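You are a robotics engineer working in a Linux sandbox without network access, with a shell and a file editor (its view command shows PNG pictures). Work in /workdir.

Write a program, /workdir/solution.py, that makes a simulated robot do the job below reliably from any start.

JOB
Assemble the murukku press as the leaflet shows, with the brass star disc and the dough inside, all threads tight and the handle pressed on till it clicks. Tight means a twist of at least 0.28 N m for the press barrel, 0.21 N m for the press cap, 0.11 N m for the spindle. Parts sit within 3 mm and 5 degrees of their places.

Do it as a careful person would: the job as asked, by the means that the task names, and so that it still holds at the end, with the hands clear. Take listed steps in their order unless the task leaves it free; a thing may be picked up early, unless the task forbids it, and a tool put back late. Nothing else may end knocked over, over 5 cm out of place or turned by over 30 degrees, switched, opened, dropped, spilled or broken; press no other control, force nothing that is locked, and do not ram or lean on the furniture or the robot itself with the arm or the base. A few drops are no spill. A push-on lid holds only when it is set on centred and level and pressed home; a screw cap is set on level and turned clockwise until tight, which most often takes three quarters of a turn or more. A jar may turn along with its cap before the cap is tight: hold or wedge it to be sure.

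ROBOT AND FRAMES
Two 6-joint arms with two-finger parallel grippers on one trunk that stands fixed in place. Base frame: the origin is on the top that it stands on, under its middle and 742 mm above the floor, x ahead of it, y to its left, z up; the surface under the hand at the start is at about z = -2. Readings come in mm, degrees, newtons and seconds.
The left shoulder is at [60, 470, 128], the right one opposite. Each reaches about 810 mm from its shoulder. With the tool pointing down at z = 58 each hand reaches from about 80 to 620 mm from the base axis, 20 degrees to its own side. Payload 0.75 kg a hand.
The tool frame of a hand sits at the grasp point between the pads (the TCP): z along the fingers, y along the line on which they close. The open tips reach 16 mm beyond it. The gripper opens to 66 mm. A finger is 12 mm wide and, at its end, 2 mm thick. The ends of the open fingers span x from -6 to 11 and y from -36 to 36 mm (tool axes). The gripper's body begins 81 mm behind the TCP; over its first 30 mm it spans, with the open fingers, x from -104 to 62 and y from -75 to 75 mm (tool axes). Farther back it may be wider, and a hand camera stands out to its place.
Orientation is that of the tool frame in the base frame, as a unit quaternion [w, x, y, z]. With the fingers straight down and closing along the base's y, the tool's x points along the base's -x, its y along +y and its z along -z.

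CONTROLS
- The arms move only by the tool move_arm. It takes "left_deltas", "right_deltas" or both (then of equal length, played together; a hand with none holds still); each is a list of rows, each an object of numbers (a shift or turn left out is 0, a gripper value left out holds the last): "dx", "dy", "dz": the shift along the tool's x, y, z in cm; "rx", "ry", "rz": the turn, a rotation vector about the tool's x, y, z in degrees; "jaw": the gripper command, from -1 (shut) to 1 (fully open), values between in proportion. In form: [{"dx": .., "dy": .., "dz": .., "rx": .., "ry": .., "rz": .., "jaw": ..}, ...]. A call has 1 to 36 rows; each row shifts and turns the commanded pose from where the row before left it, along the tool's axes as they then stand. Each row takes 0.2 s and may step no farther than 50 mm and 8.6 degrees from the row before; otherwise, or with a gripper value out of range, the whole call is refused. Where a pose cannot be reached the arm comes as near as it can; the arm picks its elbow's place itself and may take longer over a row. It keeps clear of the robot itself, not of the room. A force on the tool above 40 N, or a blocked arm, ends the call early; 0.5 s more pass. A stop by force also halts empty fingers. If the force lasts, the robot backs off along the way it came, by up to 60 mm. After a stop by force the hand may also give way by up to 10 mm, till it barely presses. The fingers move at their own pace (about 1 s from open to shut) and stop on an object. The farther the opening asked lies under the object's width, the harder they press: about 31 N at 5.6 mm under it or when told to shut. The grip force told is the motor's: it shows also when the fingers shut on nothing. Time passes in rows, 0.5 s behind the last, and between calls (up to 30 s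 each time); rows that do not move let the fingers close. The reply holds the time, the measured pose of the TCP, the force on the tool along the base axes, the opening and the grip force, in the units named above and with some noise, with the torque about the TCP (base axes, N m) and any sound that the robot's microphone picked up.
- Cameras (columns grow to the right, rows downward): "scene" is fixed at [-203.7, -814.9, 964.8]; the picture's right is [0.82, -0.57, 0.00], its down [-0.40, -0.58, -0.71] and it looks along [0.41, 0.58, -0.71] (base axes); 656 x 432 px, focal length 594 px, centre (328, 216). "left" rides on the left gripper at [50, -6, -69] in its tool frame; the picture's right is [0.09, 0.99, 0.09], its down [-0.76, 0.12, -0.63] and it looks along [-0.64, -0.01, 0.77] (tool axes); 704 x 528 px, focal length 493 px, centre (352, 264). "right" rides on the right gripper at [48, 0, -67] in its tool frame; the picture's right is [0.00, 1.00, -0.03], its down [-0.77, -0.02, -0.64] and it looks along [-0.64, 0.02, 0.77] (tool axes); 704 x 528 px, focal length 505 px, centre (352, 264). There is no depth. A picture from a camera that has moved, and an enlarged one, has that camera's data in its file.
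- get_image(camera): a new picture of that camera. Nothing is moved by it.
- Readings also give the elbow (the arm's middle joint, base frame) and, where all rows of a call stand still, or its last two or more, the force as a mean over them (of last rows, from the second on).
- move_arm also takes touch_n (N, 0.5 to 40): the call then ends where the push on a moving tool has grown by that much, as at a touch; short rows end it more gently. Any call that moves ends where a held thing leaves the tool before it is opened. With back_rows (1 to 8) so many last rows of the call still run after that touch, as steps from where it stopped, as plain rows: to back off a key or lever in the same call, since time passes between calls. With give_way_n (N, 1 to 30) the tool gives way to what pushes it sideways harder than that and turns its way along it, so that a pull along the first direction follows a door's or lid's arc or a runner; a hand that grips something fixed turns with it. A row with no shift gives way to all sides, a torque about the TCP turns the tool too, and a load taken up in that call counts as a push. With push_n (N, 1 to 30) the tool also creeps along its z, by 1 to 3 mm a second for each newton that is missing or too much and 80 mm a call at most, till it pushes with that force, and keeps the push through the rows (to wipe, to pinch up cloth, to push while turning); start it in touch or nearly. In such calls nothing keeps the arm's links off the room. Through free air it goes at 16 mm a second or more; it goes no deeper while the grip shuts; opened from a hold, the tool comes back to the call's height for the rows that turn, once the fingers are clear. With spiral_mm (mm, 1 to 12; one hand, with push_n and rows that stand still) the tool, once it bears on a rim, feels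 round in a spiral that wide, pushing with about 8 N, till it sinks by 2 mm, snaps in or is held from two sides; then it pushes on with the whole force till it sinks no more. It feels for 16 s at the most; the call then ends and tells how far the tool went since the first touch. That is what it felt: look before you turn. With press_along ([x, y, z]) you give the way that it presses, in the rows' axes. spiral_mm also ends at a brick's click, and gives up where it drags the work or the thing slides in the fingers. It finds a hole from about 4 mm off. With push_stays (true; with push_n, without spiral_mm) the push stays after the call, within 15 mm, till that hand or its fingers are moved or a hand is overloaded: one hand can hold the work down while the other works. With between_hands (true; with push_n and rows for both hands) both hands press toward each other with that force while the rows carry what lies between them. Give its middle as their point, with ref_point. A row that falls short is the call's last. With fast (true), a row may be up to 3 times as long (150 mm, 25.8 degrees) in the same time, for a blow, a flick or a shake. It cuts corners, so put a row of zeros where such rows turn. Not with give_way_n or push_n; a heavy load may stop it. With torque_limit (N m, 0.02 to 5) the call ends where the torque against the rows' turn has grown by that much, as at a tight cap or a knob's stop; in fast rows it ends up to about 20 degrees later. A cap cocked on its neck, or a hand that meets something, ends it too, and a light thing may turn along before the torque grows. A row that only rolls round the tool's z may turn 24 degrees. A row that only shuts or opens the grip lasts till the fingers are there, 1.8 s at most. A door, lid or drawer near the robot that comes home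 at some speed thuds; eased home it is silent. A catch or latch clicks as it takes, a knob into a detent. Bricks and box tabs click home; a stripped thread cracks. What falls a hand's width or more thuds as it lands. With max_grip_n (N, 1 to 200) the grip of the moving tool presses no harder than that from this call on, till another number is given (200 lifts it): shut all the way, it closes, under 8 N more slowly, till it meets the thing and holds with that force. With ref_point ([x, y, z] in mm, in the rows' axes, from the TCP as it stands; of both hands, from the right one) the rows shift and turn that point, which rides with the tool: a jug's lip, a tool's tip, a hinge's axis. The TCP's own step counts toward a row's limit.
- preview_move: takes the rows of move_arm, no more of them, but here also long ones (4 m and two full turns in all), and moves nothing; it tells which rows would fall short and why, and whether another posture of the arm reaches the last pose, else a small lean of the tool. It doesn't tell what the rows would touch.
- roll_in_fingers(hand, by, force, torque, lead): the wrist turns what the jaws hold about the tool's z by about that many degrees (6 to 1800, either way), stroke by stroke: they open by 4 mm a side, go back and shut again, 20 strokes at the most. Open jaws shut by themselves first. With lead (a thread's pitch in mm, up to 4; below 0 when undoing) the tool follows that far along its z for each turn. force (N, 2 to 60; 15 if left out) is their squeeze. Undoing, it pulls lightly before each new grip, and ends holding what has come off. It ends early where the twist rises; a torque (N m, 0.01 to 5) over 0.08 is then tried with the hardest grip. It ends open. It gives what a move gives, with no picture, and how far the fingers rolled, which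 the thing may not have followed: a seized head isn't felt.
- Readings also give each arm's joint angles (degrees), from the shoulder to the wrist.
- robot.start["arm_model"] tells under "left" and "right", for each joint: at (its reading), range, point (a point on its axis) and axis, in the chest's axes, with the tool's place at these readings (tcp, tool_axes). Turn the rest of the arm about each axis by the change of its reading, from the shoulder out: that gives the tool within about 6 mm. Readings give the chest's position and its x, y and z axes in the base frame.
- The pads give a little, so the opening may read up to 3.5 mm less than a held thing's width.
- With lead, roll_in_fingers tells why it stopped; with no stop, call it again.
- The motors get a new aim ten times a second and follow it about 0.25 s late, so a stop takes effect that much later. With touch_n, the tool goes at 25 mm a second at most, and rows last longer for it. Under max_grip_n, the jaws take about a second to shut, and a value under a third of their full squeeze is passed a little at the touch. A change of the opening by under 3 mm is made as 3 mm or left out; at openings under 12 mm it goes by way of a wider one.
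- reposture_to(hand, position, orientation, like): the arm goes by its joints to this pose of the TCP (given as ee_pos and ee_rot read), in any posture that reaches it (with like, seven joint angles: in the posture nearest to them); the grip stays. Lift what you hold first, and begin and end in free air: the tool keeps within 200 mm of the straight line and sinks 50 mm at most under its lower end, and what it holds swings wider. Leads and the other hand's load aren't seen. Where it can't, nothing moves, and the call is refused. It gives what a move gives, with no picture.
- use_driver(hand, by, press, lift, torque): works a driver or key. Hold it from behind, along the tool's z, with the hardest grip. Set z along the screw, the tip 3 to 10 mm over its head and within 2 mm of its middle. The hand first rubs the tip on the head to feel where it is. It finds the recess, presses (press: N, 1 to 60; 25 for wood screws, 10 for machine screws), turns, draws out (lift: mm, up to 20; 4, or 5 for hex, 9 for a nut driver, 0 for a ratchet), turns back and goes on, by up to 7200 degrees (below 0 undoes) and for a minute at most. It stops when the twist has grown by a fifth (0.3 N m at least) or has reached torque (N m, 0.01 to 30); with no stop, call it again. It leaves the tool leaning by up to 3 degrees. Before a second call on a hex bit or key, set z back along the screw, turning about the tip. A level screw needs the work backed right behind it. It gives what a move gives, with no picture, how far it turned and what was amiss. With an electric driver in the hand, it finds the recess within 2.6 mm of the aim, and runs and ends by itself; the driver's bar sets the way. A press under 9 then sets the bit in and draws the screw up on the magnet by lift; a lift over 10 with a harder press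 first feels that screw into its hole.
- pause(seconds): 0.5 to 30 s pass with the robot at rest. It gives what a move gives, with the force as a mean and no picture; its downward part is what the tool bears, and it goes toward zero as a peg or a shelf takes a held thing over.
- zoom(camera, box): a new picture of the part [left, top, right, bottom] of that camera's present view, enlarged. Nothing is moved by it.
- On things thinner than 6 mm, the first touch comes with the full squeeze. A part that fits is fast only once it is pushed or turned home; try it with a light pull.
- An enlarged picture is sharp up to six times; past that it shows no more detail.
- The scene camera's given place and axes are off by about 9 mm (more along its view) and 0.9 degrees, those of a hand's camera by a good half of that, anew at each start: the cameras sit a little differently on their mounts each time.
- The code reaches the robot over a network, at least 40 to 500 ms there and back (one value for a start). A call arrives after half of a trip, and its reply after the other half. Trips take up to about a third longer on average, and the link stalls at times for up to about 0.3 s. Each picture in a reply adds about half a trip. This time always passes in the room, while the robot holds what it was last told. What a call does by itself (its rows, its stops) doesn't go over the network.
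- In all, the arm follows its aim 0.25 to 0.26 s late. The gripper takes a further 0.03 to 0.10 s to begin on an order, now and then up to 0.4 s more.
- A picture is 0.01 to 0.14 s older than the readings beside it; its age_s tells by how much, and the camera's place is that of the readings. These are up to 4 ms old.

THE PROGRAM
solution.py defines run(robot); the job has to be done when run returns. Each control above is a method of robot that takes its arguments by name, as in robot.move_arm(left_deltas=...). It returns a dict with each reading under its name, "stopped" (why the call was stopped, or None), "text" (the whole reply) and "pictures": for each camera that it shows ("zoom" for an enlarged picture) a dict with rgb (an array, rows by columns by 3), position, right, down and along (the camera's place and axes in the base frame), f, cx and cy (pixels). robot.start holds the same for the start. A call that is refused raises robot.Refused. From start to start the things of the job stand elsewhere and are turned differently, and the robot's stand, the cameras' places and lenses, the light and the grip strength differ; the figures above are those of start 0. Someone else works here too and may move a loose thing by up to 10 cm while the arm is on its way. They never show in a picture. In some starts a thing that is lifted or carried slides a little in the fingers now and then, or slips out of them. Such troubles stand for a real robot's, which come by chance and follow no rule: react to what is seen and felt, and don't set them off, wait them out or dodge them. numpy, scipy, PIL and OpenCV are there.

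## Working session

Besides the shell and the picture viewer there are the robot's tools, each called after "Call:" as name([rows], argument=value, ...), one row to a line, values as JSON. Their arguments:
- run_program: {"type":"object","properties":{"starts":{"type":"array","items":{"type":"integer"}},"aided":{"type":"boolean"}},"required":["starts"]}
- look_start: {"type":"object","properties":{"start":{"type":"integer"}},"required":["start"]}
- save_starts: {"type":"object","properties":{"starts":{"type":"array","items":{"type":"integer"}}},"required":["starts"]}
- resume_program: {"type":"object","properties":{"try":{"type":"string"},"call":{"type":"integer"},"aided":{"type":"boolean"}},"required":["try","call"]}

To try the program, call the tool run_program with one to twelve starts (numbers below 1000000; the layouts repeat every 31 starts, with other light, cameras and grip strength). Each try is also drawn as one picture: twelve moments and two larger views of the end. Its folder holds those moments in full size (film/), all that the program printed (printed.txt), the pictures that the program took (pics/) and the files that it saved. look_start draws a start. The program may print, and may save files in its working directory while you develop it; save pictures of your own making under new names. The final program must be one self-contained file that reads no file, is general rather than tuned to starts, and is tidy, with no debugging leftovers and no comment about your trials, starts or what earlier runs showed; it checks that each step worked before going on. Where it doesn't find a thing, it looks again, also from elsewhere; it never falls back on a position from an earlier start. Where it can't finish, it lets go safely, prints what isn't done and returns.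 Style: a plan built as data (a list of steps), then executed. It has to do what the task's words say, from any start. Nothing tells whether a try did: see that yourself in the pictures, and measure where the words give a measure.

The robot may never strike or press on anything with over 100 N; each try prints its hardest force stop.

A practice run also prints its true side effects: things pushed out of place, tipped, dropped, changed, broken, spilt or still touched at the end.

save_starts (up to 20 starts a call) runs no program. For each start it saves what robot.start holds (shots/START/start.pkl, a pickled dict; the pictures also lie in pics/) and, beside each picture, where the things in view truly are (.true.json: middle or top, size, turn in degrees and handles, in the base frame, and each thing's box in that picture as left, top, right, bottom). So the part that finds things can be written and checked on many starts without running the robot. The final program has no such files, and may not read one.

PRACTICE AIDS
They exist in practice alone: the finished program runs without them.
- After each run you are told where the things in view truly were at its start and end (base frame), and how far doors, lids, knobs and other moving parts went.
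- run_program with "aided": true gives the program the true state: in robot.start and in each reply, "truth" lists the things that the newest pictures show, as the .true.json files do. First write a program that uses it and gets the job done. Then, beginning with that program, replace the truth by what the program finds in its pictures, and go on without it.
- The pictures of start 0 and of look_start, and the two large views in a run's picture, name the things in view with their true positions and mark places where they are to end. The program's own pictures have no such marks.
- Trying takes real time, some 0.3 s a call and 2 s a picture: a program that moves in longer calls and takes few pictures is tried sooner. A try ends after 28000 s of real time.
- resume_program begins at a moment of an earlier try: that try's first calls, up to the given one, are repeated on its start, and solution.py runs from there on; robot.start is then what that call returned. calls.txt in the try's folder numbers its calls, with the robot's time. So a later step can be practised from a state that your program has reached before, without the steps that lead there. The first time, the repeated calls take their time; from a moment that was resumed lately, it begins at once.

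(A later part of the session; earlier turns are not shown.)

Call:
run_program(starts=[161,162,163,164,165,166,167,168,169,170,171,172], aided=true)

```text
start 161: the program ran to its end; ended at 1251 s after 626 calls; force stops 0; side effects: none; picture: runs/102_start161/film.png
truly, at the start (base frame, mm): press tripod middle [190.0, -39.0, 30.0], turned 92.0 degrees; star disc middle [108.0, 168.0, 5.0], turned -129.0 degrees; dough roll middle [255.0, 248.0, 25.0], turned -33.0 degrees; piston middle [259.0, -277.0, 7.0], turned -14.0 degrees; press barrel middle [246.0, 128.0, 38.0], turned 174.0 degrees; press cap middle [409.0, -247.0, 8.0], turned 70.0 degrees; spindle middle [418.0, -325.0, 45.0], turned 145.0 degrees; wooden handle middle [320.0, -343.0, 4.0], turned -179.0 degrees; murukku press leaflet middle [537.0, 44.0, 123.0], turned -76.0 degrees; disc tray middle [181.0, 202.0, -3.0], turned -102.0 degrees; noodle disc middle [128.0, 268.0, 5.0], turned -102.0 degrees; spindle tray middle [353.0, -296.0, 8.0], turned -77.0 degrees
truly, at the end (base frame, mm): press tripod middle [145.0, -98.0, 30.0], turned 134.0 degrees; dough roll middle [158.0, -86.0, 91.0], turned -77.0 degrees; press barrel middle [158.0, -85.0, 105.0], turned -145.0 degrees; press cap middle [158.0, -85.0, 156.0], turned 175.0 degrees; spindle middle [158.0, -85.0, 196.0], turned -177.0 degrees; wooden handle middle [158.0, -85.0, 243.0], turned -106.0 degrees; spindle tray middle [353.0, -296.0, 8.0], turned -77.0 degrees; noodle disc middle [128.0, 269.0, 5.0], turned -102.0 degrees; disc tray middle [181.0, 202.0, -3.0], turned -102.0 degrees; napkin middle [387.0, -581.0, 13.0], its own corners [[383.0, -562.0, -9.0], [400.0, -680.0, -1.0],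 [439.0, -687.0, -9.0], [434.0, -449.0, -9.0]], 30% lying open; murukku press leaflet middle [537.0, 44.0, 123.0], turned -76.0 degrees
lay the star disc into the ring: stopped in row 8 (left hand): the held thing left the tool; the commanded pose is now the measure
ok 626 calls; real 1914 s

start 162: the program ran to its end; ended at 1261 s after 634 calls; force stops 0; side effects: none; picture: runs/102_start162/film.png
truly, at the start (base frame, mm): press tripod middle [364.0, -21.0, 34.0], turned 149.0 degrees; star disc middle [314.0, 204.0, 9.0], turned -108.0 degrees; dough roll middle [444.0, 280.0, 29.0], turned 92.0 degrees; piston middle [151.0, -238.0, 11.0], turned -106.0 degrees; press barrel middle [440.0, 154.0, 43.0], turned -60.0 degrees; press cap middle [318.0, -232.0, 13.0], turned 121.0 degrees; spindle middle [347.0, -316.0, 49.0], turned -111.0 degrees; wooden handle middle [220.0, -323.0, 8.0], turned -20.0 degrees; disc tray middle [386.0, 236.0, 1.0], turned -103.0 degrees; noodle disc middle [332.0, 300.0, 9.0], turned -103.0 degrees; spindle tray middle [261.0, -275.0, 12.0], turned -79.0 degrees; murukku press leaflet middle [596.0, -116.0, 127.0], turned -98.0 degrees
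truly, at the end (base frame, mm): press tripod middle [142.0, -67.0, 34.0], turned 88.0 degrees; dough roll middle [161.0, -68.0, 95.0], turned 37.0 degrees; press barrel middle [160.0, -68.0, 110.0], turned -53.0 degrees; press cap middle [160.0, -68.0, 160.0], turned -134.0 degrees; spindle middle [160.0, -68.0, 200.0], turned -150.0 degrees; wooden handle middle [160.0, -68.0, 248.0], turned 76.0 degrees; spindle tray middle [261.0, -275.0, 12.0], turned -79.0 degrees; noodle disc middle [332.0, 300.0, 9.0], turned -103.0 degrees; disc tray middle [386.0, 236.0, 1.0], turned -103.0 degrees; napkin middle [229.0, -608.0, 18.0], its own corners [[233.0, -590.0, -5.0], [204.0, -705.0, 3.0], [238.0, -727.0, -5.0], [322.0, -504.0, -5.0]], 30% lying open; murukku press leaflet middle [596.0, -116.0, 127.0], turned -98.0 degrees
lay the star disc into the ring: the press has been moved
ok 634 calls; real 1850 s

start 163: the program ran to its end; ended at 1168 s after 653 calls; force stops 0; side effects: none; picture: runs/102_start163/film.png
truly, at the start (base frame, mm): press tripod middle [334.0, 96.0, 30.0], turned 104.0 degrees; star disc middle [353.0, 327.0, 5.0], turned 85.0 degrees; dough roll middle [470.0, 410.0, 24.0], turned -126.0 degrees; piston middle [213.0, -194.0, 8.0], turned -56.0 degrees; press barrel middle [471.0, 342.0, 37.0], turned 137.0 degrees; press cap middle [374.0, -242.0, 9.0], turned 13.0 degrees; spindle middle [350.0, -328.0, 44.0], turned -20.0 degrees; wooden handle middle [233.0, -275.0, 5.0], turned -166.0 degrees; napkin middle [250.0, -510.0, 15.0], its own corners [[253.0, -492.0, -7.0], [226.0, -608.0, 1.0], [260.0, -629.0, -7.0], [341.0, -405.0, -7.0]], 30% lying open; noodle disc middle [351.0, 418.0, 5.0], turned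 -89.0 degrees; disc tray middle [418.0, 372.0, -2.0], turned -89.0 degrees; spindle tray middle [292.0, -259.0, 9.0], turned -104.0 degrees
truly, at the end (base frame, mm): press tripod middle [156.0, -82.0, 30.0], turned 139.0 degrees; dough roll middle [167.0, -71.0, 87.0], turned -126.0 degrees; press barrel middle [167.0, -69.0, 100.0], turned 179.0 degrees; press cap middle [167.0, -69.0, 148.0], turned -180.0 degrees; spindle middle [167.0, -69.0, 186.0], turned 36.0 degrees; wooden handle middle [167.0, -69.0, 230.0], turned -105.0 degrees; spindle tray middle [292.0, -259.0, 9.0], turned -104.0 degrees; noodle disc middle [351.0, 418.0, 5.0], turned -89.0 degrees; disc tray middle [418.0, 372.0, -2.0], turned -89.0 degrees; napkin middle [250.0, -510.0, 15.0], its own corners [[253.0, -492.0, -7.0], [226.0, -608.0, 1.0], [260.0, -629.0, -7.0], [341.0, -405.0, -7.0]], 30% lying open
put the dough into the barrel: the dough has been moved
ok 653 calls; real 1753 s

start 164: the program ran to its end; ended at 993 s after 588 calls; force stops 0; side effects: none; picture: runs/102_start164/film.png
truly, at the start (base frame, mm): press tripod middle [281.0, -25.0, 29.0], turned -16.0 degrees; star disc middle [197.0, 200.0, 5.0], turned -103.0 degrees; dough roll middle [305.0, 332.0, 24.0], turned -70.0 degrees; piston middle [250.0, -293.0, 7.0], turned -179.0 degrees; press barrel middle [340.0, 217.0, 36.0], turned -135.0 degrees; press cap middle [407.0, -269.0, 9.0], turned -142.0 degrees; spindle middle [453.0, -348.0, 43.0], turned -84.0 degrees; wooden handle middle [303.0, -391.0, 4.0], turned 176.0 degrees; disc tray middle [262.0, 255.0, -2.0], turned -83.0 degrees; murukku press leaflet middle [574.0, 34.0, 124.0], turned -82.0 degrees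; noodle disc middle [183.0, 297.0, 5.0], turned -83.0 degrees; spindle tray middle [350.0, -318.0, 8.0], turned -75.0 degrees
truly, at the end (base frame, mm): press tripod middle [154.0, -65.0, 29.0], turned 38.0 degrees; dough roll middle [165.0, -79.0, 85.0], turned -83.0 degrees; press barrel middle [164.0, -79.0, 99.0], turned -86.0 degrees; press cap middle [164.0, -79.0, 146.0], turned -14.0 degrees; spindle middle [164.0, -79.0, 183.0], turned -88.0 degrees; wooden handle middle [164.0, -79.0, 227.0], turned -104.0 degrees; spindle tray middle [349.0, -318.0, 8.0], turned -75.0 degrees; noodle disc middle [183.0, 297.0, 5.0], turned -83.0 degrees; disc tray middle [262.0, 255.0, -2.0], turned -83.0 degrees; napkin middle [361.0, -593.0, 15.0], its own corners [[360.0, -575.0, -8.0], [362.0, -694.0, 0.0], [401.0, -705.0, -8.0], [423.0, -469.0, -8.0]], 30% lying open; murukku press leaflet middle [574.0, 34.0, 124.0], turned -82.0 degrees
ok 588 calls; real 1520 s

start 165: the program ran to its end; ended at 962 s after 560 calls; force stops 0; side effects: none; picture: runs/102_start165/film.png
truly, at the start (base frame, mm): press tripod middle [306.0, 5.0, 35.0], turned 115.0 degrees; star disc middle [252.0, 248.0, 12.0], turned -79.0 degrees; dough roll middle [382.0, 349.0, 31.0], turned 20.0 degrees; piston middle [217.0, -220.0, 14.0], turned -57.0 degrees; press barrel middle [389.0, 207.0, 43.0], turned -29.0 degrees; press cap middle [386.0, -245.0, 15.0], turned 38.0 degrees; spindle middle [374.0, -330.0, 49.0], turned -63.0 degrees; wooden handle middle [260.0, -333.0, 11.0], turned 180.0 degrees; disc tray middle [331.0, 290.0, 5.0], turned -98.0 degrees; noodle disc middle [266.0, 353.0, 12.0], turned -98.0 degrees; murukku press leaflet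 middle [573.0, 61.0, 131.0], turned -94.0 degrees; spindle tray middle [298.0, -281.0, 15.0], turned -99.0 degrees
truly, at the end (base frame, mm): press tripod middle [148.0, -94.0, 35.0], turned 125.0 degrees; dough roll middle [164.0, -84.0, 92.0], turned -46.0 degrees; press barrel middle [162.0, -84.0, 105.0], turned 49.0 degrees; press cap middle [162.0, -84.0, 152.0], turned -52.0 degrees; spindle middle [162.0, -84.0, 189.0], turned -147.0 degrees; wooden handle middle [162.0, -84.0, 232.0], turned -104.0 degrees; noodle disc middle [266.0, 353.0, 12.0], turned -98.0 degrees; spindle tray middle [298.0, -281.0, 15.0], turned -99.0 degrees; disc tray middle [331.0, 290.0, 5.0], turned -98.0 degrees; napkin middle [252.0, -527.0, 22.0], its own corners [[254.0, -509.0, -1.0], [234.0, -626.0, 7.0], [269.0, -645.0, -1.0], [337.0, -417.0, -1.0]], 30% lying open; murukku press leaflet middle [573.0, 61.0, 131.0], turned -94.0 degrees
ok 560 calls; real 1461 s

start 166: the program ran to its end; ended at 991 s after 645 calls; force stops 0; side effects: none; picture: runs/102_start166/film.png
truly, at the start (base frame, mm): press tripod middle [350.0, -57.0, 35.0], turned 19.0 degrees; star disc middle [300.0, 204.0, 6.0], turned -98.0 degrees; dough roll middle [421.0, 277.0, 28.0], turned -72.0 degrees; piston middle [271.0, -246.0, 11.0], turned 24.0 degrees; press barrel middle [431.0, 201.0, 43.0], turned -139.0 degrees; press cap middle [404.0, -296.0, 12.0], turned -122.0 degrees; spindle middle [402.0, -374.0, 51.0], turned 129.0 degrees; wooden handle middle [274.0, -373.0, 7.0], turned -24.0 degrees; disc tray middle [376.0, 244.0, -1.0], turned -101.0 degrees; noodle disc middle [319.0, 305.0, 6.0], turned -101.0 degrees; spindle tray middle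 [323.0, -319.0, 12.0], turned -102.0 degrees; murukku press leaflet middle [620.0, 16.0, 126.0], turned -98.0 degrees
truly, at the end (base frame, mm): press tripod middle [146.0, -76.0, 35.0], turned 2.0 degrees; dough roll middle [146.0, -94.0, 99.0], turned -123.0 degrees; piston middle [146.0, -96.0, 143.0], turned 55.0 degrees; press barrel middle [147.0, -95.0, 114.0], turned -52.0 degrees; press cap middle [147.0, -95.0, 167.0], turned 173.0 degrees; spindle middle [147.0, -95.0, 209.0], turned -116.0 degrees; wooden handle middle [147.0, -95.0, 259.0], turned 77.0 degrees; noodle disc middle [319.0, 305.0, 6.0], turned -101.0 degrees; spindle tray middle [323.0, -319.0, 12.0], turned -102.0 degrees; disc tray middle [376.0, 244.0, -1.0], turned -101.0 degrees; napkin middle [239.0, -606.0, 16.0], its own corners [[243.0, -587.0, -6.0], [214.0, -703.0, 2.0], [247.0, -724.0, -6.0], [333.0, -502.0, -6.0]], 30% lying open
set the cap on the barrel: the cap does not find its place on the barrel
ok 645 calls; real 1532 s

start 167: the program ran to its end; ended at 1127 s after 575 calls; force stops 0; side effects: none; picture: runs/102_start167/film.png
truly, at the start (base frame, mm): press tripod middle [406.0, 44.0, 36.0], turned -127.0 degrees; star disc middle [313.0, 280.0, 9.0], turned 77.0 degrees; dough roll middle [421.0, 394.0, 30.0], turned 55.0 degrees; piston middle [232.0, -154.0, 12.0], turned -141.0 degrees; press barrel middle [451.0, 279.0, 45.0], turned -77.0 degrees; press cap middle [389.0, -188.0, 14.0], turned 20.0 degrees; spindle middle [317.0, -328.0, 52.0], turned 53.0 degrees; wooden handle middle [225.0, -264.0, 9.0], turned 170.0 degrees; spindle tray middle [284.0, -228.0, 13.0], turned -114.0 degrees; disc tray middle [376.0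, 329.0, 1.0], turned -87.0 degrees; noodle disc middle [305.0, 376.0, 9.0], turned -87.0 degrees; murukku press leaflet middle [618.0, 8.0, 128.0], turned -96.0 degrees
truly, at the end (base frame, mm): press tripod middle [135.0, -99.0, 36.0], turned 175.0 degrees; dough roll middle [136.0, -84.0, 100.0], turned -6.0 degrees; piston middle [136.0, -81.0, 144.0], turned -116.0 degrees; press barrel middle [136.0, -80.0, 115.0], turned -31.0 degrees; press cap middle [136.0, -80.0, 168.0], turned 172.0 degrees; spindle middle [136.0, -80.0, 210.0], turned -64.0 degrees; wooden handle middle [136.0, -80.0, 259.0], turned -102.0 degrees; noodle disc middle [305.0, 376.0, 9.0], turned -87.0 degrees; spindle tray middle [284.0, -228.0, 13.0], turned -114.0 degrees; disc tray middle [376.0, 329.0, 1.0], turned -87.0 degrees; napkin middle [256.0, -523.0, 18.0], its own corners [[260.0, -505.0, -5.0], [233.0, -621.0, 3.0], [268.0, -642.0, -5.0], [347.0, -417.0, -5.0]], 30% lying open
put the dough into the barrel: stopped in row 5 (left hand): the held thing left the tool; the commanded pose is now the measured 
ok 575 calls; real 1680 s

start 168: the program ran to its end; ended at 967 s after 600 calls; force stops 0; side effects: none; picture: runs/102_start168/film.png
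truly, at the start (base frame, mm): press tripod middle [275.0, -9.0, 33.0], turned 40.0 degrees; star disc middle [166.0, 196.0, 9.0], turned -47.0 degrees; dough roll middle [239.0, 350.0, 28.0], turned -180.0 degrees; piston middle [270.0, -245.0, 11.0], turned 151.0 degrees; press barrel middle [292.0, 246.0, 41.0], turned 127.0 degrees; press cap middle [384.0, -234.0, 12.0], turned 89.0 degrees; spindle middle [425.0, -329.0, 47.0], turned 2.0 degrees; wooden handle middle [311.0, -331.0, 8.0], turned -143.0 degrees; murukku press leaflet middle [518.0, 121.0, 127.0], turned -80.0 degrees; disc tray middle [213.0, 270.0, 1.0], turned -72.0 degrees; spindle tray middle [345.0, -284.0, 12.0], turned -83.0 degrees; noodle disc middle [130.0, 299.0, 9.0], turned -72.0 degrees
truly, at the end (base frame, mm): press tripod middle [166.0, -66.0, 33.0], turned 8.0 degrees; dough roll middle [168.0, -84.0, 92.0], turned -142.0 degrees; piston middle [168.0, -84.0, 132.0], turned 178.0 degrees; press barrel middle [168.0, -84.0, 106.0], turned -28.0 degrees; press cap middle [168.0, -84.0, 154.0], turned 62.0 degrees; spindle middle [168.0, -84.0, 193.0], turned 15.0 degrees; wooden handle middle [168.0, -84.0, 239.0], turned -106.0 degrees; spindle tray middle [344.0, -284.0, 12.0], turned -84.0 degrees; disc tray middle [213.0, 270.0, 1.0], turned -72.0 degrees; noodle disc middle [130.0, 299.0, 9.0], turned -72.0 degrees; napkin middle [382.0, -538.0, 18.0], its own corners [[379.0, -520.0, -5.0], [393.0, -638.0, 3.0], [432.0, -646.0, -5.0], [432.0, -408.0, -5.0]], 30% lying open; murukku press leaflet middle [518.0, 121.0, 127.0], turned -80.0 degrees
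ok 600 calls; real 1502 s

start 169: the program ran to its end; ended at 1041 s after 702 calls; force stops 0; side effects: none; picture: runs/102_start169/film.png
truly, at the start (base frame, mm): press tripod middle [292.0, 0.0, 39.0], turned 85.0 degrees; star disc middle [242.0, 236.0, 12.0], turned 115.0 degrees; dough roll middle [343.0, 350.0, 33.0], turned 94.0 degrees; piston middle [229.0, -277.0, 16.0], turned -59.0 degrees; press barrel middle [381.0, 221.0, 47.0], turned 105.0 degrees; press cap middle [368.0, -255.0, 17.0], turned 38.0 degrees; spindle middle [394.0, -378.0, 54.0], turned 140.0 degrees; wooden handle middle [289.0, -363.0, 13.0], turned -35.0 degrees; disc tray middle [312.0, 289.0, 5.0], turned -85.0 degrees; noodle disc middle [235.0, 332.0, 12.0], turned -85.0 degrees; murukku press leaflet middle [589.0, -55.0, 132.0], turned -94.0 degrees; spindle tray middle [318.0, -320.0, 17.0], turned -91.0 degrees
truly, at the end (base frame, mm): press tripod middle [156.0, -61.0, 39.0], turned 9.0 degrees; dough roll middle [158.0, -80.0, 100.0], turned 45.0 degrees; press barrel middle [159.0, -79.0, 114.0], turned 88.0 degrees; press cap middle [159.0, -79.0, 164.0], turned 128.0 degrees; spindle middle [159.0, -79.0, 204.0], turned -47.0 degrees; wooden handle middle [159.0, -79.0, 252.0], turned 75.0 degrees; noodle disc middle [235.0, 332.0, 12.0], turned -85.0 degrees; spindle tray middle [318.0, -320.0, 17.0], turned -91.0 degrees; disc tray middle [312.0, 289.0, 5.0], turned -85.0 degrees; napkin middle [272.0, -606.0, 22.0], its own corners [[274.0, -588.0, 0.0], [255.0, -705.0, 7.0], [291.0, -724.0, 0.0], [355.0, -494.0, 0.0]], 30% lying open; murukku press leaflet middle [589.0, -55.0, 132.0], turned -94.0 degrees
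ok 702 calls; real 1631 s

start 170: the program ran to its end; ended at 2142 s after 890 calls; force stops 0; side effects: none; picture: runs/102_start170/film.png
truly, at the start (base frame, mm): press tripod middle [353.0, -91.0, 28.0], turned 41.0 degrees; star disc middle [271.0, 166.0, 5.0], turned -69.0 degrees; dough roll middle [356.0, 295.0, 23.0], turned 139.0 degrees; piston middle [248.0, -306.0, 7.0], turned -13.0 degrees; press barrel middle [381.0, 208.0, 36.0], turned -159.0 degrees; press cap middle [382.0, -337.0, 8.0], turned 164.0 degrees; spindle middle [370.0, -404.0, 42.0], turned -76.0 degrees; wooden handle middle [294.0, -395.0, 4.0], turned -84.0 degrees; disc tray middle [326.0, 227.0, -3.0], turned -79.0 degrees; noodle disc middle [251.0, 267.0, 5.0], turned -79.0 degrees; spindle tray middle [326.0, -363.0, 8.0], turned -102.0 degrees; murukku press leaflet middle [587.0, -66.0, 124.0], turned -89.0 degrees
truly, at the end (base frame, mm): press tripod middle [353.0, -91.0, 28.0], turned 41.0 degrees; star disc middle [271.0, 166.0, 5.0], turned -69.0 degrees; dough roll middle [356.0, 295.0, 23.0], turned 139.0 degrees; piston middle [248.0, -306.0, 7.0], turned -13.0 degrees; press barrel middle [381.0, 208.0, 36.0], turned -159.0 degrees; press cap middle [382.0, -337.0, 8.0], turned 164.0 degrees; spindle middle [370.0, -404.0, 42.0], turned -76.0 degrees; wooden handle middle [294.0, -395.0, 4.0], turned -84.0 degrees; noodle disc middle [251.0, 267.0, 5.0], turned -79.0 degrees; spindle tray middle [326.0, -363.0, 8.0], turned -102.0 degrees; disc tray middle [326.0, 227.0, -3.0], turned -79.0 degrees; napkin middle [303.0, -629.0, 14.0], its own corners [[304.0, -610.0, -8.0], [294.0, -729.0, 0.0], [331.0, -744.0, -8.0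], [378.0, -511.0, -8.0]], 30% lying open; murukku press leaflet middle [587.0, -66.0, 124.0], turned -89.0 degrees
find the parts: not to be seen: spindle
find the parts: not to be seen: spindle
find the parts: not to be seen: spindle
find the parts: not to be seen: spindle
find the parts: not to be seen: spindle
find the parts: not to be seen: spindle
find the parts: not to be seen: spindle
find the parts: not to be seen: spindle
Not done: find the parts

start 171: the program ran to its end; ended at 1055 s after 655 calls; force stops 0; side effects: none; picture: runs/102_start171/film.png
truly, at the start (base frame, mm): press tripod middle [312.0, 29.0, 35.0], turned -8.0 degrees; star disc middle [212.0, 238.0, 10.0], turned 90.0 degrees; dough roll middle [369.0, 322.0, 30.0], turned 106.0 degrees; piston middle [253.0, -260.0, 12.0], turned 133.0 degrees; press barrel middle [367.0, 221.0, 44.0], turned -47.0 degrees; press cap middle [403.0, -250.0, 14.0], turned 100.0 degrees; spindle middle [396.0, -343.0, 51.0], turned 91.0 degrees; wooden handle middle [271.0, -352.0, 9.0], turned 35.0 degrees; disc tray middle [288.0, 278.0, 2.0], turned -93.0 degrees; noodle disc middle [216.0, 330.0, 10.0], turned -93.0 degrees; spindle tray middle [338.0, -293.0, 13.0], turned -83.0 degrees; murukku press leaflet middle [579.0, 12.0, 128.0], turned -85.0 degrees
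truly, at the end (base frame, mm): press tripod middle [157.0, -61.0, 35.0], turned 10.0 degrees; dough roll middle [161.0, -82.0, 97.0], turned 53.0 degrees; press barrel middle [160.0, -80.0, 111.0], turned 68.0 degrees; press cap middle [160.0, -80.0, 163.0], turned -137.0 degrees; spindle middle [160.0, -80.0, 203.0], turned 3.0 degrees; wooden handle middle [160.0, -80.0, 251.0], turned 76.0 degrees; noodle disc middle [216.0, 330.0, 10.0], turned -93.0 degrees; disc tray middle [288.0, 278.0, 2.0], turned -93.0 degrees; spindle tray middle [338.0, -293.0, 13.0], turned -83.0 degrees; napkin middle [327.0, -579.0, 18.0], its own corners [[327.0, -560.0, -4.0], [323.0, -679.0, 4.0], [361.0, -692.0, -4.0], [395.0, -457.0, -4.0]], 30% lying open
set the cap on the barrel: the cap has been moved
set the handle on the spindle: stopped in row 5 (right hand): the held thing left the tool; the commanded pose is now the measured
ok 655 calls; real 1661 s

start 172: the program ran to its end; ended at 1195 s after 628 calls; force stops 0; side effects: none; picture: runs/102_start172/film.png
truly, at the start (base frame, mm): press tripod middle [216.0, -23.0, 33.0], turned 43.0 degrees; star disc middle [172.0, 233.0, 6.0], turned -88.0 degrees; dough roll middle [296.0, 330.0, 27.0], turned -138.0 degrees; piston middle [202.0, -261.0, 10.0], turned 134.0 degrees; press barrel middle [317.0, 225.0, 41.0], turned -109.0 degrees; press cap middle [377.0, -212.0, 11.0], turned -105.0 degrees; spindle middle [395.0, -330.0, 48.0], turned -157.0 degrees; wooden handle middle [247.0, -360.0, 6.0], turned 49.0 degrees; murukku press leaflet middle [539.0, -3.0, 125.0], turned -86.0 degrees; disc tray middle [246.0, 275.0, -1.0], turned -90.0 degrees; spindle tray middle [305.0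, -295.0, 11.0], turned -75.0 degrees; noodle disc middle [175.0, 322.0, 6.0], turned -90.0 degrees
truly, at the end (base frame, mm): press tripod middle [145.0, -60.0, 33.0], turned 13.0 degrees; dough roll middle [150.0, -78.0, 95.0], turned 123.0 degrees; press barrel middle [149.0, -78.0, 110.0], turned -95.0 degrees; press cap middle [149.0, -78.0, 161.0], turned -67.0 degrees; spindle middle [149.0, -78.0, 202.0], turned 102.0 degrees; wooden handle middle [149.0, -78.0, 250.0], turned 76.0 degrees; spindle tray middle [304.0, -295.0, 11.0], turned -75.0 degrees; disc tray middle [246.0, 275.0, -1.0], turned -90.0 degrees; noodle disc middle [175.0, 322.0, 6.0], turned -90.0 degrees; napkin middle [334.0, -606.0, 16.0], its own corners [[333.0, -588.0, -7.0], [335.0, -707.0, 1.0], [373.0, -719.0, -7.0], [397.0, -482.0, -7.0]], 30% lying open; murukku press leaflet middle [539.0, -3.0, 125.0], turned -86.0 degrees
ok 628 calls; real 1799 s
```

```bash
cd /workdir && ls runs/102_start170 runs/102_start170/pics | head -60 && cat runs/102_start170/log.txt | head -80; cat runs/102_start170/printed.txt | head -30
```

```text
runs/102_start170:
calls.txt
film
film.png
log.txt
pics
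printed.txt
solution.py

runs/102_start170/pics:
000_left.json
000_left.png
000_right.json
000_right.png
000_scene.json
000_scene.png
004_left.json
004_left.png
006_left.json
006_left.png
008_left.json
008_left.png
011_left.json
011_left.png
013_left.json
013_left.png
016_left.json
016_left.png
018_left.json
018_left.png
020_left.json
020_left.png
023_left.json
023_left.png
025_left.json
025_left.png
028_left.json
028_left.png
030_left.json
030_left.png
033_left.json
033_left.png
035_left.json
035_left.png
039_right.json
039_right.png
041_right.json
041_right.png
044_right.json
044_right.png
046_right.json
046_right.png
049_right.json
049_right.png
051_right.json
051_right.png
053_right.json
053_right.png
056_right.json
056_right.png
===== 0 find the parts
   #1 t3 move_a {'right_deltas': 13} p[279.8, -330.9, 209.2] F[9.8, 7.8, 4.7] M[0.15, -0.29, -0.04] o66.0 g0.1  
   #2 t6 move_a {'left_deltas': 10} p[270.9, 268.8, 229.1] F[11.5, -10.1, 5.5] M[-0.11, -0.32, 0.1] o66.0 g0.0  
   #3 get_image {'camera': 'left'} 
   #4 t8 move_a {'left_deltas': 6} p[348.5, 330.5, 238.0] F[-14.3, 4.8, -10.4] M[-0.19, -0.27, 0.11] o66.0 g0.0  
   #5 get_image {'camera': 'left'} 
   #6 t10 move_a {'left_deltas': 5} p[300.4, 379.0, 201.5] F[13.2, -4.9, 5.3] M[0.03, 0.34, 0.04] o66.0 g0.0  
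   #7 get_image {'camera': 'left'} 
   #8 t12 move_a {'left_deltas': 9} p[340.1, 340.6, 200.3] F[-11.1, 6.0, -7.1] M[0.06, 0.36, 0.06] o66.0 g0.1  
   #9 get_image {'camera': 'left'} 
   #10 t15 move_a {'left_deltas': 9} p[318.1, 392.0, 200.3] F[11.8, -4.9, 3.1] M[-0.17, -0.32, 0.04] o66.0 g0.2  
   #11 get_image {'camera': 'left'} 
   #12 t17 move_a {'left_deltas': 9} p[341.9, 379.6, 198.5] F[2.6, -0.9, 7.6] M[0.07, 0.35, 0.12] o66.0 g0.0  
   #13 get_image {'camera': 'left'} 
   #14 t19 move_a {'left_deltas': 5} p[300.2, 300.6, 202.6] F[-8.0, 9.3, -7.9] M[-0.31, -0.13, -0.11] o66.0 g0.1  
   #15 get_image {'camera': 'left'} 
   #16 t21 move_a {'left_deltas': 5} p[254.8, 250.8, 201.4] F[-5.2, 11.9, -8.2] M[-0.26, -0.23, -0.12] o66.0 g0.0  
   #17 get_image {'camera': 'left'} 
   #18 t23 move_a {'left_deltas': 6} p[338.1, 237.9, 188.7] F[-0.3, -1.6, 6.3] M[0.3, 0.24, 0.01] o66.0 g0.0  
   #19 get_image {'camera': 'left'} 
   #20 t25 move_a {'left_deltas': 9} p[300.8, 129.7, 169.7] F[-11.4, 12.9, -6.8] M[-0.23, -0.28, 0.05] o66.0 g0.1  
   #21 get_image {'camera': 'left'} 
   #22 t28 move_a {'left_deltas': 12} p[230.1, 90.2, 199.0] F[-7.0, 20.9, -8.9] M[-0.38, -0.03, -0.11] o66.0 g0.0  
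   #23 get_image {'camera': 'left'} 
   #24 t31 move_a {'left_deltas': 10} p[289.0, 240.7, 171.5] F[9.4, -9.3, 4.9] M[0.3, 0.23, -0.1] o66.0 g0.0  
   #25 get_image {'camera': 'left'} 
   #26 t36 move_a {'left_deltas': 18} p[249.9, 201.0, 199.5] F[-6.7, 9.8, -7.8] M[-0.3, -0.18, 0.0] o66.0 g0.0  
   #27 get_image {'camera': 'left'} 
   #28 t38 move_a {'left_deltas': 6} p[309.5, 171.2, 199.8] F[-10.2, 12.0, -8.3] M[-0.31, -0.16, 0.02] o66.0 g0.1  
   #29 get_image {'camera': 'left'} 
  seen  | cost 0.0 s 1.000 table -4.0 new [] slack [0. 0. 0. 0. 0. 0.] 3.3s
  seen  | cost 0.0 s 1.000 table -4.0 new [] slack [0. 0. 0. 0. 0. 0.] 2.7s
  seen dough:0.93/0.8 | cost 2.8 s 0.940 table -6.1 new ['dough'] slack [ 0.   -0.    0.01 -0.   -0.    0.  ] 1.9s
  seen star disc:0.98/0.9 barrel:0.96/1.0 dough:0.85/1.0 | cost 3.8 s 0.938 table -6.0 new ['star disc', 'barrel'] slack [ 0.01 -0.    0.01  0.   -0.    0.  ] 4.0s
  seen star disc:0.94/1.0 barrel:0.98/1.0 dough:0.92/1.0 | cost 5.3 s 0.935 table -5.5 new [] slack [-0.03  0.02 -0.03  0.01  0.01  0.  ] 2.7s
  seen star disc:0.98/1.0 dough:0.88/1.0 | cost 7.9 s 0.937 table -7.0 new [] slack [ 0.01 -0.14 -0.05 -0.01 -0.01 -0.01] 2.2s
  seen star disc:0.98/1.0 dough:0.87/0.7 | cost 16.6 s 0.940 table -6.6 new [] slack [ 0.07  0.02 -0.13 -0.   -0.01  0.02] 2.6s
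  seen star disc:1.00/1.0 | cost 16.7 s 0.940 table -6.6 new [] slack [-0.03  0.04 -0.01  0.01  0.01 -0.  ] 1.7s
  seen star disc:1.00/1.0 barrel:0.96/0.6 | cost 18.1 s 0.941 table -7.0 new [] slack [ 0.    0.07 -0.14  0.02 -0.01  0.01] 3.6s
  seen tripod:0.94/1.0 | cost 18.2 s 0.941 table -7.1 new ['tripod'] slack [-0.   -0.   -0.01  0.   -0.   -0.  ] 3.6s
  seen star disc:0.93/1.0 | cost 21.0 s 0.945 table -7.8 new [] slack [ 0.02  0.1   0.02  0.02 -0.    0.01] 2.4s
  seen tripod:0.89/0.7 barrel:0.94/1.0 | cost 25.1 s 0.946 table -8.0 new [] slack [-0.1  -0.03  0.04 -0.03  0.01  0.01] 2.7s
  seen star disc:1.00/1.0 barrel:0.92/0.6 | cost 25.5 s 0.946 table -8.2 new [] slack [ 0.06 -0.02  0.07 -0.   -0.01  0.  ] 1.7s
  seen star disc:1.00/0.7 barrel:0.93/0.8 dough:0.92/1.0 | cost 26.5 s 0.945 table -8.2 new [] slack [ 0.08 -0.05  0.11 -0.   -0.01 -0.  ] 1.8s
   #30 t72 move_a {'left_deltas': 21} p[282.0, 338.3, 206.6] F[4.1, -3.7, -3.2] M[-0.29, -0.25, 0.0] o66.0 g0.1  
   #31 t75 move_a {'right_deltas': 9} p[270.4, -269.7, 228.4] F[-10.3, -9.2, -7.5] M[0.14, -0.34, -0.03] o66.0 g0.1  
   #32 get_image {'camera': 'right'} 
   #33 t77 move_a {'right_deltas': 6} p[347.9, -329.1, 239.5] F[-13.9, -4.0, -8.6] M[0.22, -0.31, -0.03] o66.0 g0.0  
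   #34 get_image {'camera': 'right'} 
   #35 t79 move_a {'right_deltas': 5} p[300.3, -380.4, 200.0] F[12.7, 5.1, 5.6] M[-0.02, 0.36, -0.01] o66.0 g0.0  
   #36 get_image {'camera': 'right'} 
   #37 t81 move_a {'right_deltas': 9} p[340.6, -340.3, 200.4] F[-9.5, -5.4, -4.9] M[-0.13, 0.35, -0.05] o66.0 g0.0  
   #38 get_image {'camera': 'right'} 
   #39 t84 move_a {'right_deltas': 9} p[320.3, -389.3, 200.1] F[8.8, 4.3, 2.5] M[0.01, -0.38, -0.01] o66.0 g0.0  
   #40 get_image {'camera': 'right'} 
   #41 t86 move_a {'right_deltas': 9} p[340.0, -379.1, 200.2] F[1.3, 0.7, 7.7] M[-0.09, 0.38, -0.11] o66.0 g0.1  
   #42 get_image {'camera': 'right'} 
   #43 t88 move_a {'right_deltas': 5} p[299.5, -299.2, 199.6] F[-7.8, -8.6, -6.5] M[0.32, -0.13, 0.09] o66.0 g0.1  
   #44 get_image {'camera': 'right'} 
   #45 t90 move_a {'right_deltas': 5} p[253.6, -252.4, 198.5] F[-6.0, -10.8, -7.6] M[0.32, -0.14, 0.11] o66.0 g0.1  
   #46 get_image {'camera': 'right'} 
   #47 t92 move_a {'right_deltas': 6} p[340.3, -240.6, 187.3] F[-0.1, 1.2, 5.8] M[-0.31, 0.23, -0.02] o66.0 g0.0  
   #48 get_image {'camera': 'right'} 
   #49 t94 move_a {'right_deltas': 9} p[302.5, -130.1, 171.7] F[-10.5, -13.3, -6.0] M[0.19, -0.32, -0.08] o66.0 g0.0  
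   #50 get_image {'camera': 'right'} 
   #51 t98 move_a {'right_deltas': 12} p[231.6, -90.0, 200.6] F[-6.2, -19.0, -8.4] M[0.37, -0.04, 0.1] o66.0 g0.1  
   #52 get_image {'camera': 'right'} 
   #53 t100 move_a {'right_deltas': 10} p[288.7, -239.7, 169.8] F[9.3, 8.3, 3.1] M[-0.28, 0.25, 0.07] o66.0 g0.1  
   #54 get_image {'camera': 'right'} 
   #55 t105 move_a {'right_deltas': 18} p[250.3, -201.0, 200.1] F[-5.8, -8.7, -6.4] M[0.26, -0.1, -0.03] o66.0 g0.1  
   #56 get_image {'camera': 'right'} 
   #57 t107 move_a {'right_deltas': 6} p[310.3, -170.0, 199.7] F[-10.4, -12.3, -7.8] M[0.35, -0.15, -0.03] o66.0 g0.0  
   #58 get_image {'camera': 'right'} 
  seen piston:0.95/1.0 cap:0.91/1.0 handle:0.86/0.9 | cost 53.9 s 0.945 table -8.7 new ['piston', 'cap', 'handle'] slack [ 0.   -0.    0.01 -0.   -0.    0.  ] 2.0s
  seen cap:0.94/1.0 handle:0.95/1.0 | cost 94.1 s 0.945 table -9.8 new [] slack [ 0.07 -0.09 -0.09 -0.02 -0.01  0.05] 0.6s
  seen piston:0.87/0.6 cap:0.88/1.0 handle:0.99/1.0 | cost 114.0 s 0.944 table -10.2 new [] slack [-0.08 -0.02 -0.04 -0.01  0.04  0.03] 0.6s
  seen cap:0.90/1.0 | cost 115.6 s 0.944 table -10.0 new [] slack [ 0.01 -0.07 -0.06 -0.01  0.01 -0.  ] 0.8s
  seen tripod:0.91/1.0 piston:0.97/1.0 cap:0.95/1.0 handle:1.00/0.7 | cost 133.1 s 0.944 table -9.6 new [] slack [-0.09 -0.13 -0.18 -0.03  0.01  0.03] 1.0s
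  seen piston:0.92/1.0 cap:0.96/1.0 | cost 142.4 s 0.943 table -8.9 new [] slack [ 0.04 -0.1  -0.24 -0.03 -0.   -0.01] 1.2s
  seen piston:0.85/1.0 cap:0.86/0.6 handle:0.84/0.6 | cost 171.0 s 0.943 table -8.4 new [] slack [-0.08 -0.05 -0.04 -0.01  0.02 -0.04] 1.3s
find the parts: not to be seen: spindle
find the parts: not to be seen: spindle
find the parts: not to be seen: spindle
find the parts: not to be seen: spindle
find the parts: not to be seen: spindle
find the parts: not to be seen: spindle
find the parts: not to be seen: spindle
find the parts: not to be seen: spindle
Not done: find the parts
```

```bash
cd /workdir && wc -l src/*.py && cat src/c_vision.py
```

```text
   129 src/a_head.py
   245 src/b_shapes.py
   241 src/c_vision.py
   453 src/d_arm.py
   304 src/e_world.py
    86 src/f_site.py
   339 src/g_rig.py
   313 src/h_steps.py
    70 src/i_plan.py
    42 src/kin0.py
    90 src/vis0.py
  2312 total
# -------------------------------------------------------------------- vision

OPPONENT = np.array([[1 / 3, 1 / 3, 1 / 3], [0.8, 0, -0.8], [-0.4, 0.8, -0.4]], np.float32)
COLOURS = {                      # ranges of hue (degrees) and saturation
    "brass": ((15, 62), (0.42, 1.0)),
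    "dough": ((12, 70), (0.15, 0.66)),
    "steel": ((0, 360), (0.0, 0.3)),
    "any": ((0, 360), (0.0, 1.0)),
}
GOOD_FIT, SURE_FIT = 0.76, 0.85  # share of a part's edges that a picture has to show
TOPPLED = 60.0                   # degrees of tilt


def sample(image, uv, border=cv2.BORDER_CONSTANT, method=cv2.INTER_LINEAR):
    uv = uv.astype(np.float32)
    return cv2.remap(image, uv[..., 0], uv[..., 1], method, borderMode=border)


class Picture:
    """A camera picture with the best present estimate of the camera's pose."""

    def __init__(self, data):
        self.rgb = np.ascontiguousarray(data["rgb"], np.uint8)
        self.f = float(data["f"])
        self.centre = np.array([data["cx"], data["cy"]], float) - 0.5
        self.camera = pose_from_axes(data["position"], [data["right"], data["down"], data["along"]])
        self.blocked = np.zeros(self.rgb.shape[:2], np.uint8)
        self._edge_maps = {}

    @cached_property
    def channels(self):
        return cv2.GaussianBlur(self.rgb.astype(np.float32), (0, 0), 0.8) @ OPPONENT.T

    @cached_property
    def hsv(self):
        return cv2.cvtColor(cv2.blur(self.rgb, (3, 3)).astype(np.float32) / 255, cv2.COLOR_RGB2HSV)

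    @cached_property
    def noise(self):
        step = self.channels[::3, 2::3][:, :200] - self.channels[::3, :-2:3][:, :200]
        return max(0.4, float(np.median(np.linalg.norm(step, axis=2))) / 2)

    def shed(self):
        """Free the memory of what was derived from the pixels."""
        self._edge_maps = {}
        for name in ("channels", "hsv"):
            vars(self).pop(name, None)

    @property
    def eye(self):
        return self.camera[:3, 3]

    def project(self, points):
        local = (points - self.eye) @ self.camera[:3, :3]
        return self.centre + self.f * local[..., :2] / np.maximum(local[..., 2:], 1)

    def project_edges(self, points, tangents):
        uv = self.project(points)
        along = unit(self.project(points + 0.1 * tangents) - uv)
        return uv, np.c_[along[:, 1], -along[:, 0]]

    def pixels_per_mm(self, point):
        return self.f / max(20.0, (point - self.eye) @ self.camera[:3, 2])

    def edge_gradient(self, points, normals):
        """Pixels that each edge moves along its normal per mm that its point moves."""
        local = (points - self.eye) @ self.camera[:3, :3]
        rate = np.c_[normals, -(normals * local[:, :2]).sum(1) / local[:, 2]]
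        return self.f / local[:, 2:] * rate @ self.camera[:3, :3].T

    def shows(self, uv):
        rows, columns = self.blocked.shape
        ok = np.all((uv > 4) & (uv < (columns - 5, rows - 5)), axis=-1)
        ok[ok] = self.blocked[uv[ok][:, 1].astype(int), uv[ok][:, 0].astype(int)] == 0
        return ok

    def block(self, points):
        """Ignore the pixels behind the convex hull of these points."""
        hull = cv2.convexHull(self.project(points).clip(-20000, 20000).astype(np.int32))
        cv2.fillConvexPoly(self.blocked, hull, 1)
        cv2.polylines(self.blocked, [hull], True, 1, int(self.f / 50))

    def agreement(self, uv, normals, blur):
        """How well edges with these normals fit the picture at uv, from -1 to 1."""
        if blur not in self._edge_maps:
            gx = cv2.Sobel(self.channels, cv2.CV_32F, 1, 0) / 8
            gy = cv2.Sobel(self.channels, cv2.CV_32F, 0, 1) / 8
            weight = (self.blocked == 0) / ((gx * gx + gy * gy).sum(2) + (5 * self.noise) ** 2)
            doubled = np.dstack([(gx * gx - gy * gy).sum(2) * weight, 2 * (gx * gy).sum(2) * weight])
            self._edge_maps[blur] = cv2.GaussianBlur(doubled.astype(np.float32), (0, 0), blur)
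        x, y = normals.T
        found = sample(self._edge_maps[blur], uv)
        return found[..., 0] * (x * x - y * y) + found[..., 1] * 2 * x * y

    def nearest_edges(self, uv, normals, reach):
        """Offset along each normal to the likeliest edge, and whether there is one."""
        steps = np.arange(-reach - 1, reach + 1.01, 0.5)
        across = uv[:, None] + steps[None, :, None] * normals[:, None]
        along = np.c_[-normals[:, 1], normals[:, 0]][:, None]
        strips = [sample(self.channels, across + shift * along, cv2.BORDER_REPLICATE, cv2.INTER_CUBIC)
                  for shift in (-1.5, 0, 1.5)]
        profile = sum(strips) / 3
        slope = np.linalg.norm(profile[:, 2:] - profile[:, :-2], axis=2)
        sideways = np.linalg.norm(strips[2] - strips[0], axis=2)[:, 2:-2] / 3
        before, here, after = slope[:, :-2], slope[:, 1:-1], slope[:, 2:]
        peak = (here >= before) & (here > after) & (here > 2.5 * self.noise) & (here > 1.8 * sideways)
        merit = peak * np.sqrt(here) * np.exp(-0.5 * (steps[2:-2] / (0.7 * reach)) ** 2)
        best = np.arange(len(uv)), merit.argmax(1)
        bend = np.minimum(before[best] - 2 * here[best] + after[best], -1e-6)
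        found = merit[best] > 0
        offset = steps[2:-2][best[1]] + 0.25 * (before[best] - after[best]) / bend
        return np.where(found, offset, 0.0), found

    def has_colour(self, uv, colour):
        hue, saturation, value = np.moveaxis(sample(self.hsv, uv, method=cv2.INTER_NEAREST), -1, 0)
        hues, saturations = COLOURS[colour]
        return ((hue >= hues[0]) & (hue <= hues[1]) & (value > 0.1 * (colour != "any"))
                & (saturation >= saturations[0]) & (saturation <= saturations[1]))


@dataclass(eq=False)
class Sighting:
    """An outline fitted to a picture."""
    picture: Picture
    pose: np.ndarray
    points: np.ndarray      # on the model, at scale 1
    uv: np.ndarray
    normals: np.ndarray
    weights: np.ndarray
    quality: float          # share of the edges in view that were found
    in_view: float          # share of the outline that is in view; a long one counts as whole sooner
    exposed: float          # the share that is not hidden


def fit_outline(picture, outline, guess, scale, spread, reaches, hidden=None):
    """Fit a pose to the picture's edges; spread is how far it may be from guess."""
    T = guess
    prior = 1 / np.square(spread)
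    for reach in reaches:
        points, tangents = outline(apply(inverse(T), picture.eye) / scale)
        placed = apply(T, scale * points)
        uv, normals = picture.project_edges(placed, tangents @ T[:3, :3].T)
        exposed = ~hidden(placed) if hidden else np.ones(len(placed), bool)
        seen = picture.shows(uv) & exposed
        if seen.sum() < 16:
            return None
        points, uv, normals = points[seen], uv[seen], normals[seen]
        offset, found = picture.nearest_edges(uv, normals, reach)
        uv = uv + offset[:, None] * normals
        slack = max(0.5, reach / 4)
        for _ in range(3):
            placed = apply(T, scale * points)
            miss = ((uv - picture.project(placed)) * normals).sum(1)
            weights = found / (1 + (miss / slack) ** 2) / (2 * slack) ** 2
            rate = picture.edge_gradient(placed, normals)
            jacobian = np.c_[rate, np.cross(placed - T[:3, 3], rate) * RAD]
            T = nudged(T, np.linalg.solve(jacobian.T @ (jacobian * weights[:, None]) + np.diag(prior),
                                          jacobian.T @ (weights * miss) + prior * difference(guess, T)))
    quality = float(np.mean(found & (abs(miss) < 2 * slack)))
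    shares = np.minimum([seen.sum(), exposed.sum()], 200) / min(len(seen), 200)
    return Sighting(picture, T, points, uv, normals, weights, quality, *shares)


def fit_part(picture, part, guess, scale, spread, hidden=None, within=4.0):
    """Fit a part that lies within so many mm of guess, at any turn about its axis."""
    density = picture.pixels_per_mm(apply(guess, scale * part.height * UP))
    fine = max(2.0, 0.7 * density)
    reaches = [max(fine, share * within * density) for share in (1, 0.75, 0.5, 0.3, 0, 0)]
    if part.period:
        rough = fit_outline(picture, lambda eye: part.outline(eye, True), guess, scale, spread,
                            reaches[:4], hidden)
        if rough is None:
            return None

        def merit(T):
            points, tangents = part.outline(apply(inverse(T), picture.eye) / scale)
            uv, normals = picture.project_edges(apply(T, scale * points), tangents @ T[:3, :3].T)
            return picture.agreement(uv[None], normals, 1.5).mean()

        guess = max((rough.pose @ spun(a) for a in np.arange(-part.period / 2, part.period / 2, 3)), key=merit)
        reaches = reaches[1:]
    return fit_outline(picture, part.outline, guess, scale, spread, reaches, hidden)


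def likely_places(picture, part, guess, scale, radius, count, hidden):
    """Level shifts of guess, within radius, at which the picture resembles the part.

    A toppled part that is sought far and wide may point any way.
    """
    turns = range(0, 360, 10) if count > 1 and tilt_of(guess) > TOPPLED else [0]
    tile = min(radius, 30.0)
    tiles = np.arange(-np.ceil((radius - tile) / 60), np.ceil((radius - tile) / 60) + 1) * 60
    patch = scale * np.array([part.patch[0] * toward(a) + part.patch[1] * UP for a in range(0, 360, 30)])
    places = []
    for x, y, turn in product(tiles, tiles, turns):
        T = nudged(guess, (x, y, 0, 0, 0, turn))
        top = apply(T, scale * part.height * UP)
        density = picture.pixels_per_mm(top)
        margin = (tile + (part.radius if count == 1 else 0)) * density
        uv = picture.project(top)
        if np.any(uv < -margin) or np.any(uv > np.array(picture.blocked.shape[::-1]) + margin):
            continue
        blur = 1.5 if density < 2.5 else 3.0
        steps = np.arange(-tile, tile + 0.01, max(0.6, 1.4 * blur / density))
        shifts = np.stack(np.meshgrid(steps, steps, [0.0]), -1).reshape(-1, 1, 3)
        uv = picture.project(apply(T, patch) + shifts)
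        in_view = picture.shows(uv)
        coloured = (picture.has_colour(uv, part.colour) & in_view).sum(1)
        shifts = shifts[coloured >= np.maximum(3, 0.7 * in_view.sum(1))]
        if not len(shifts):
            continue
        points, tangents = part.outline(apply(inverse(T), picture.eye) / scale, True)
        points, tangents = apply(T, scale * points), tangents @ T[:3, :3].T
        normals = picture.project_edges(points, tangents)[1]
        merit = picture.agreement(picture.project(points + shifts), normals, blur)
        merit = (merit * ~hidden(points)).mean(1)
        places.append((merit.max(), pose(shifts[merit.argmax(), 0]) @ T))
    chosen = []
    for _, T in sorted(places, key=lambda place: -place[0]):
        if len(chosen) < count and all(flat_distance(T[:3, 3], other[:3, 3]) > 8 for other in chosen):
            chosen.append(T)
    return chosen


def fit_camera_mount(pictures, told_mount, opening):
    """The camera's pose in the tool frame, from the fingers; they alone stay sharp in a blend of pictures."""
    picture = copy(pictures[0])
    picture.rgb = np.mean([other.rgb for other in pictures], axis=0).astype(np.uint8)
    picture.camera, picture.blocked = told_mount, np.zeros_like(picture.blocked)
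    picture.shed()
    points, tangents = finger_outline(opening)
    normals = picture.project_edges(points, tangents)[1]
    sideways = np.arange(-14, 14.1, 1.0)
    shifts = np.stack(np.meshgrid(sideways, sideways, np.arange(-24, 24.1, 2.0)), -1).reshape(-1, 1, 3)
    shifts = shifts @ told_mount[:3, :3].T
    merit = picture.agreement(picture.project(points + shifts), normals, 3.0).sum(1)
    fit = fit_outline(picture, lambda eye: (points, tangents), pose(shifts[merit.argmax(), 0]), 1.0,
                      (10, 10, 10, 0.5, 0.5, 0.5), (12, 6, 3, 2, 2))
    return inverse(fit.pose) @ told_mount if fit else told_mount
```

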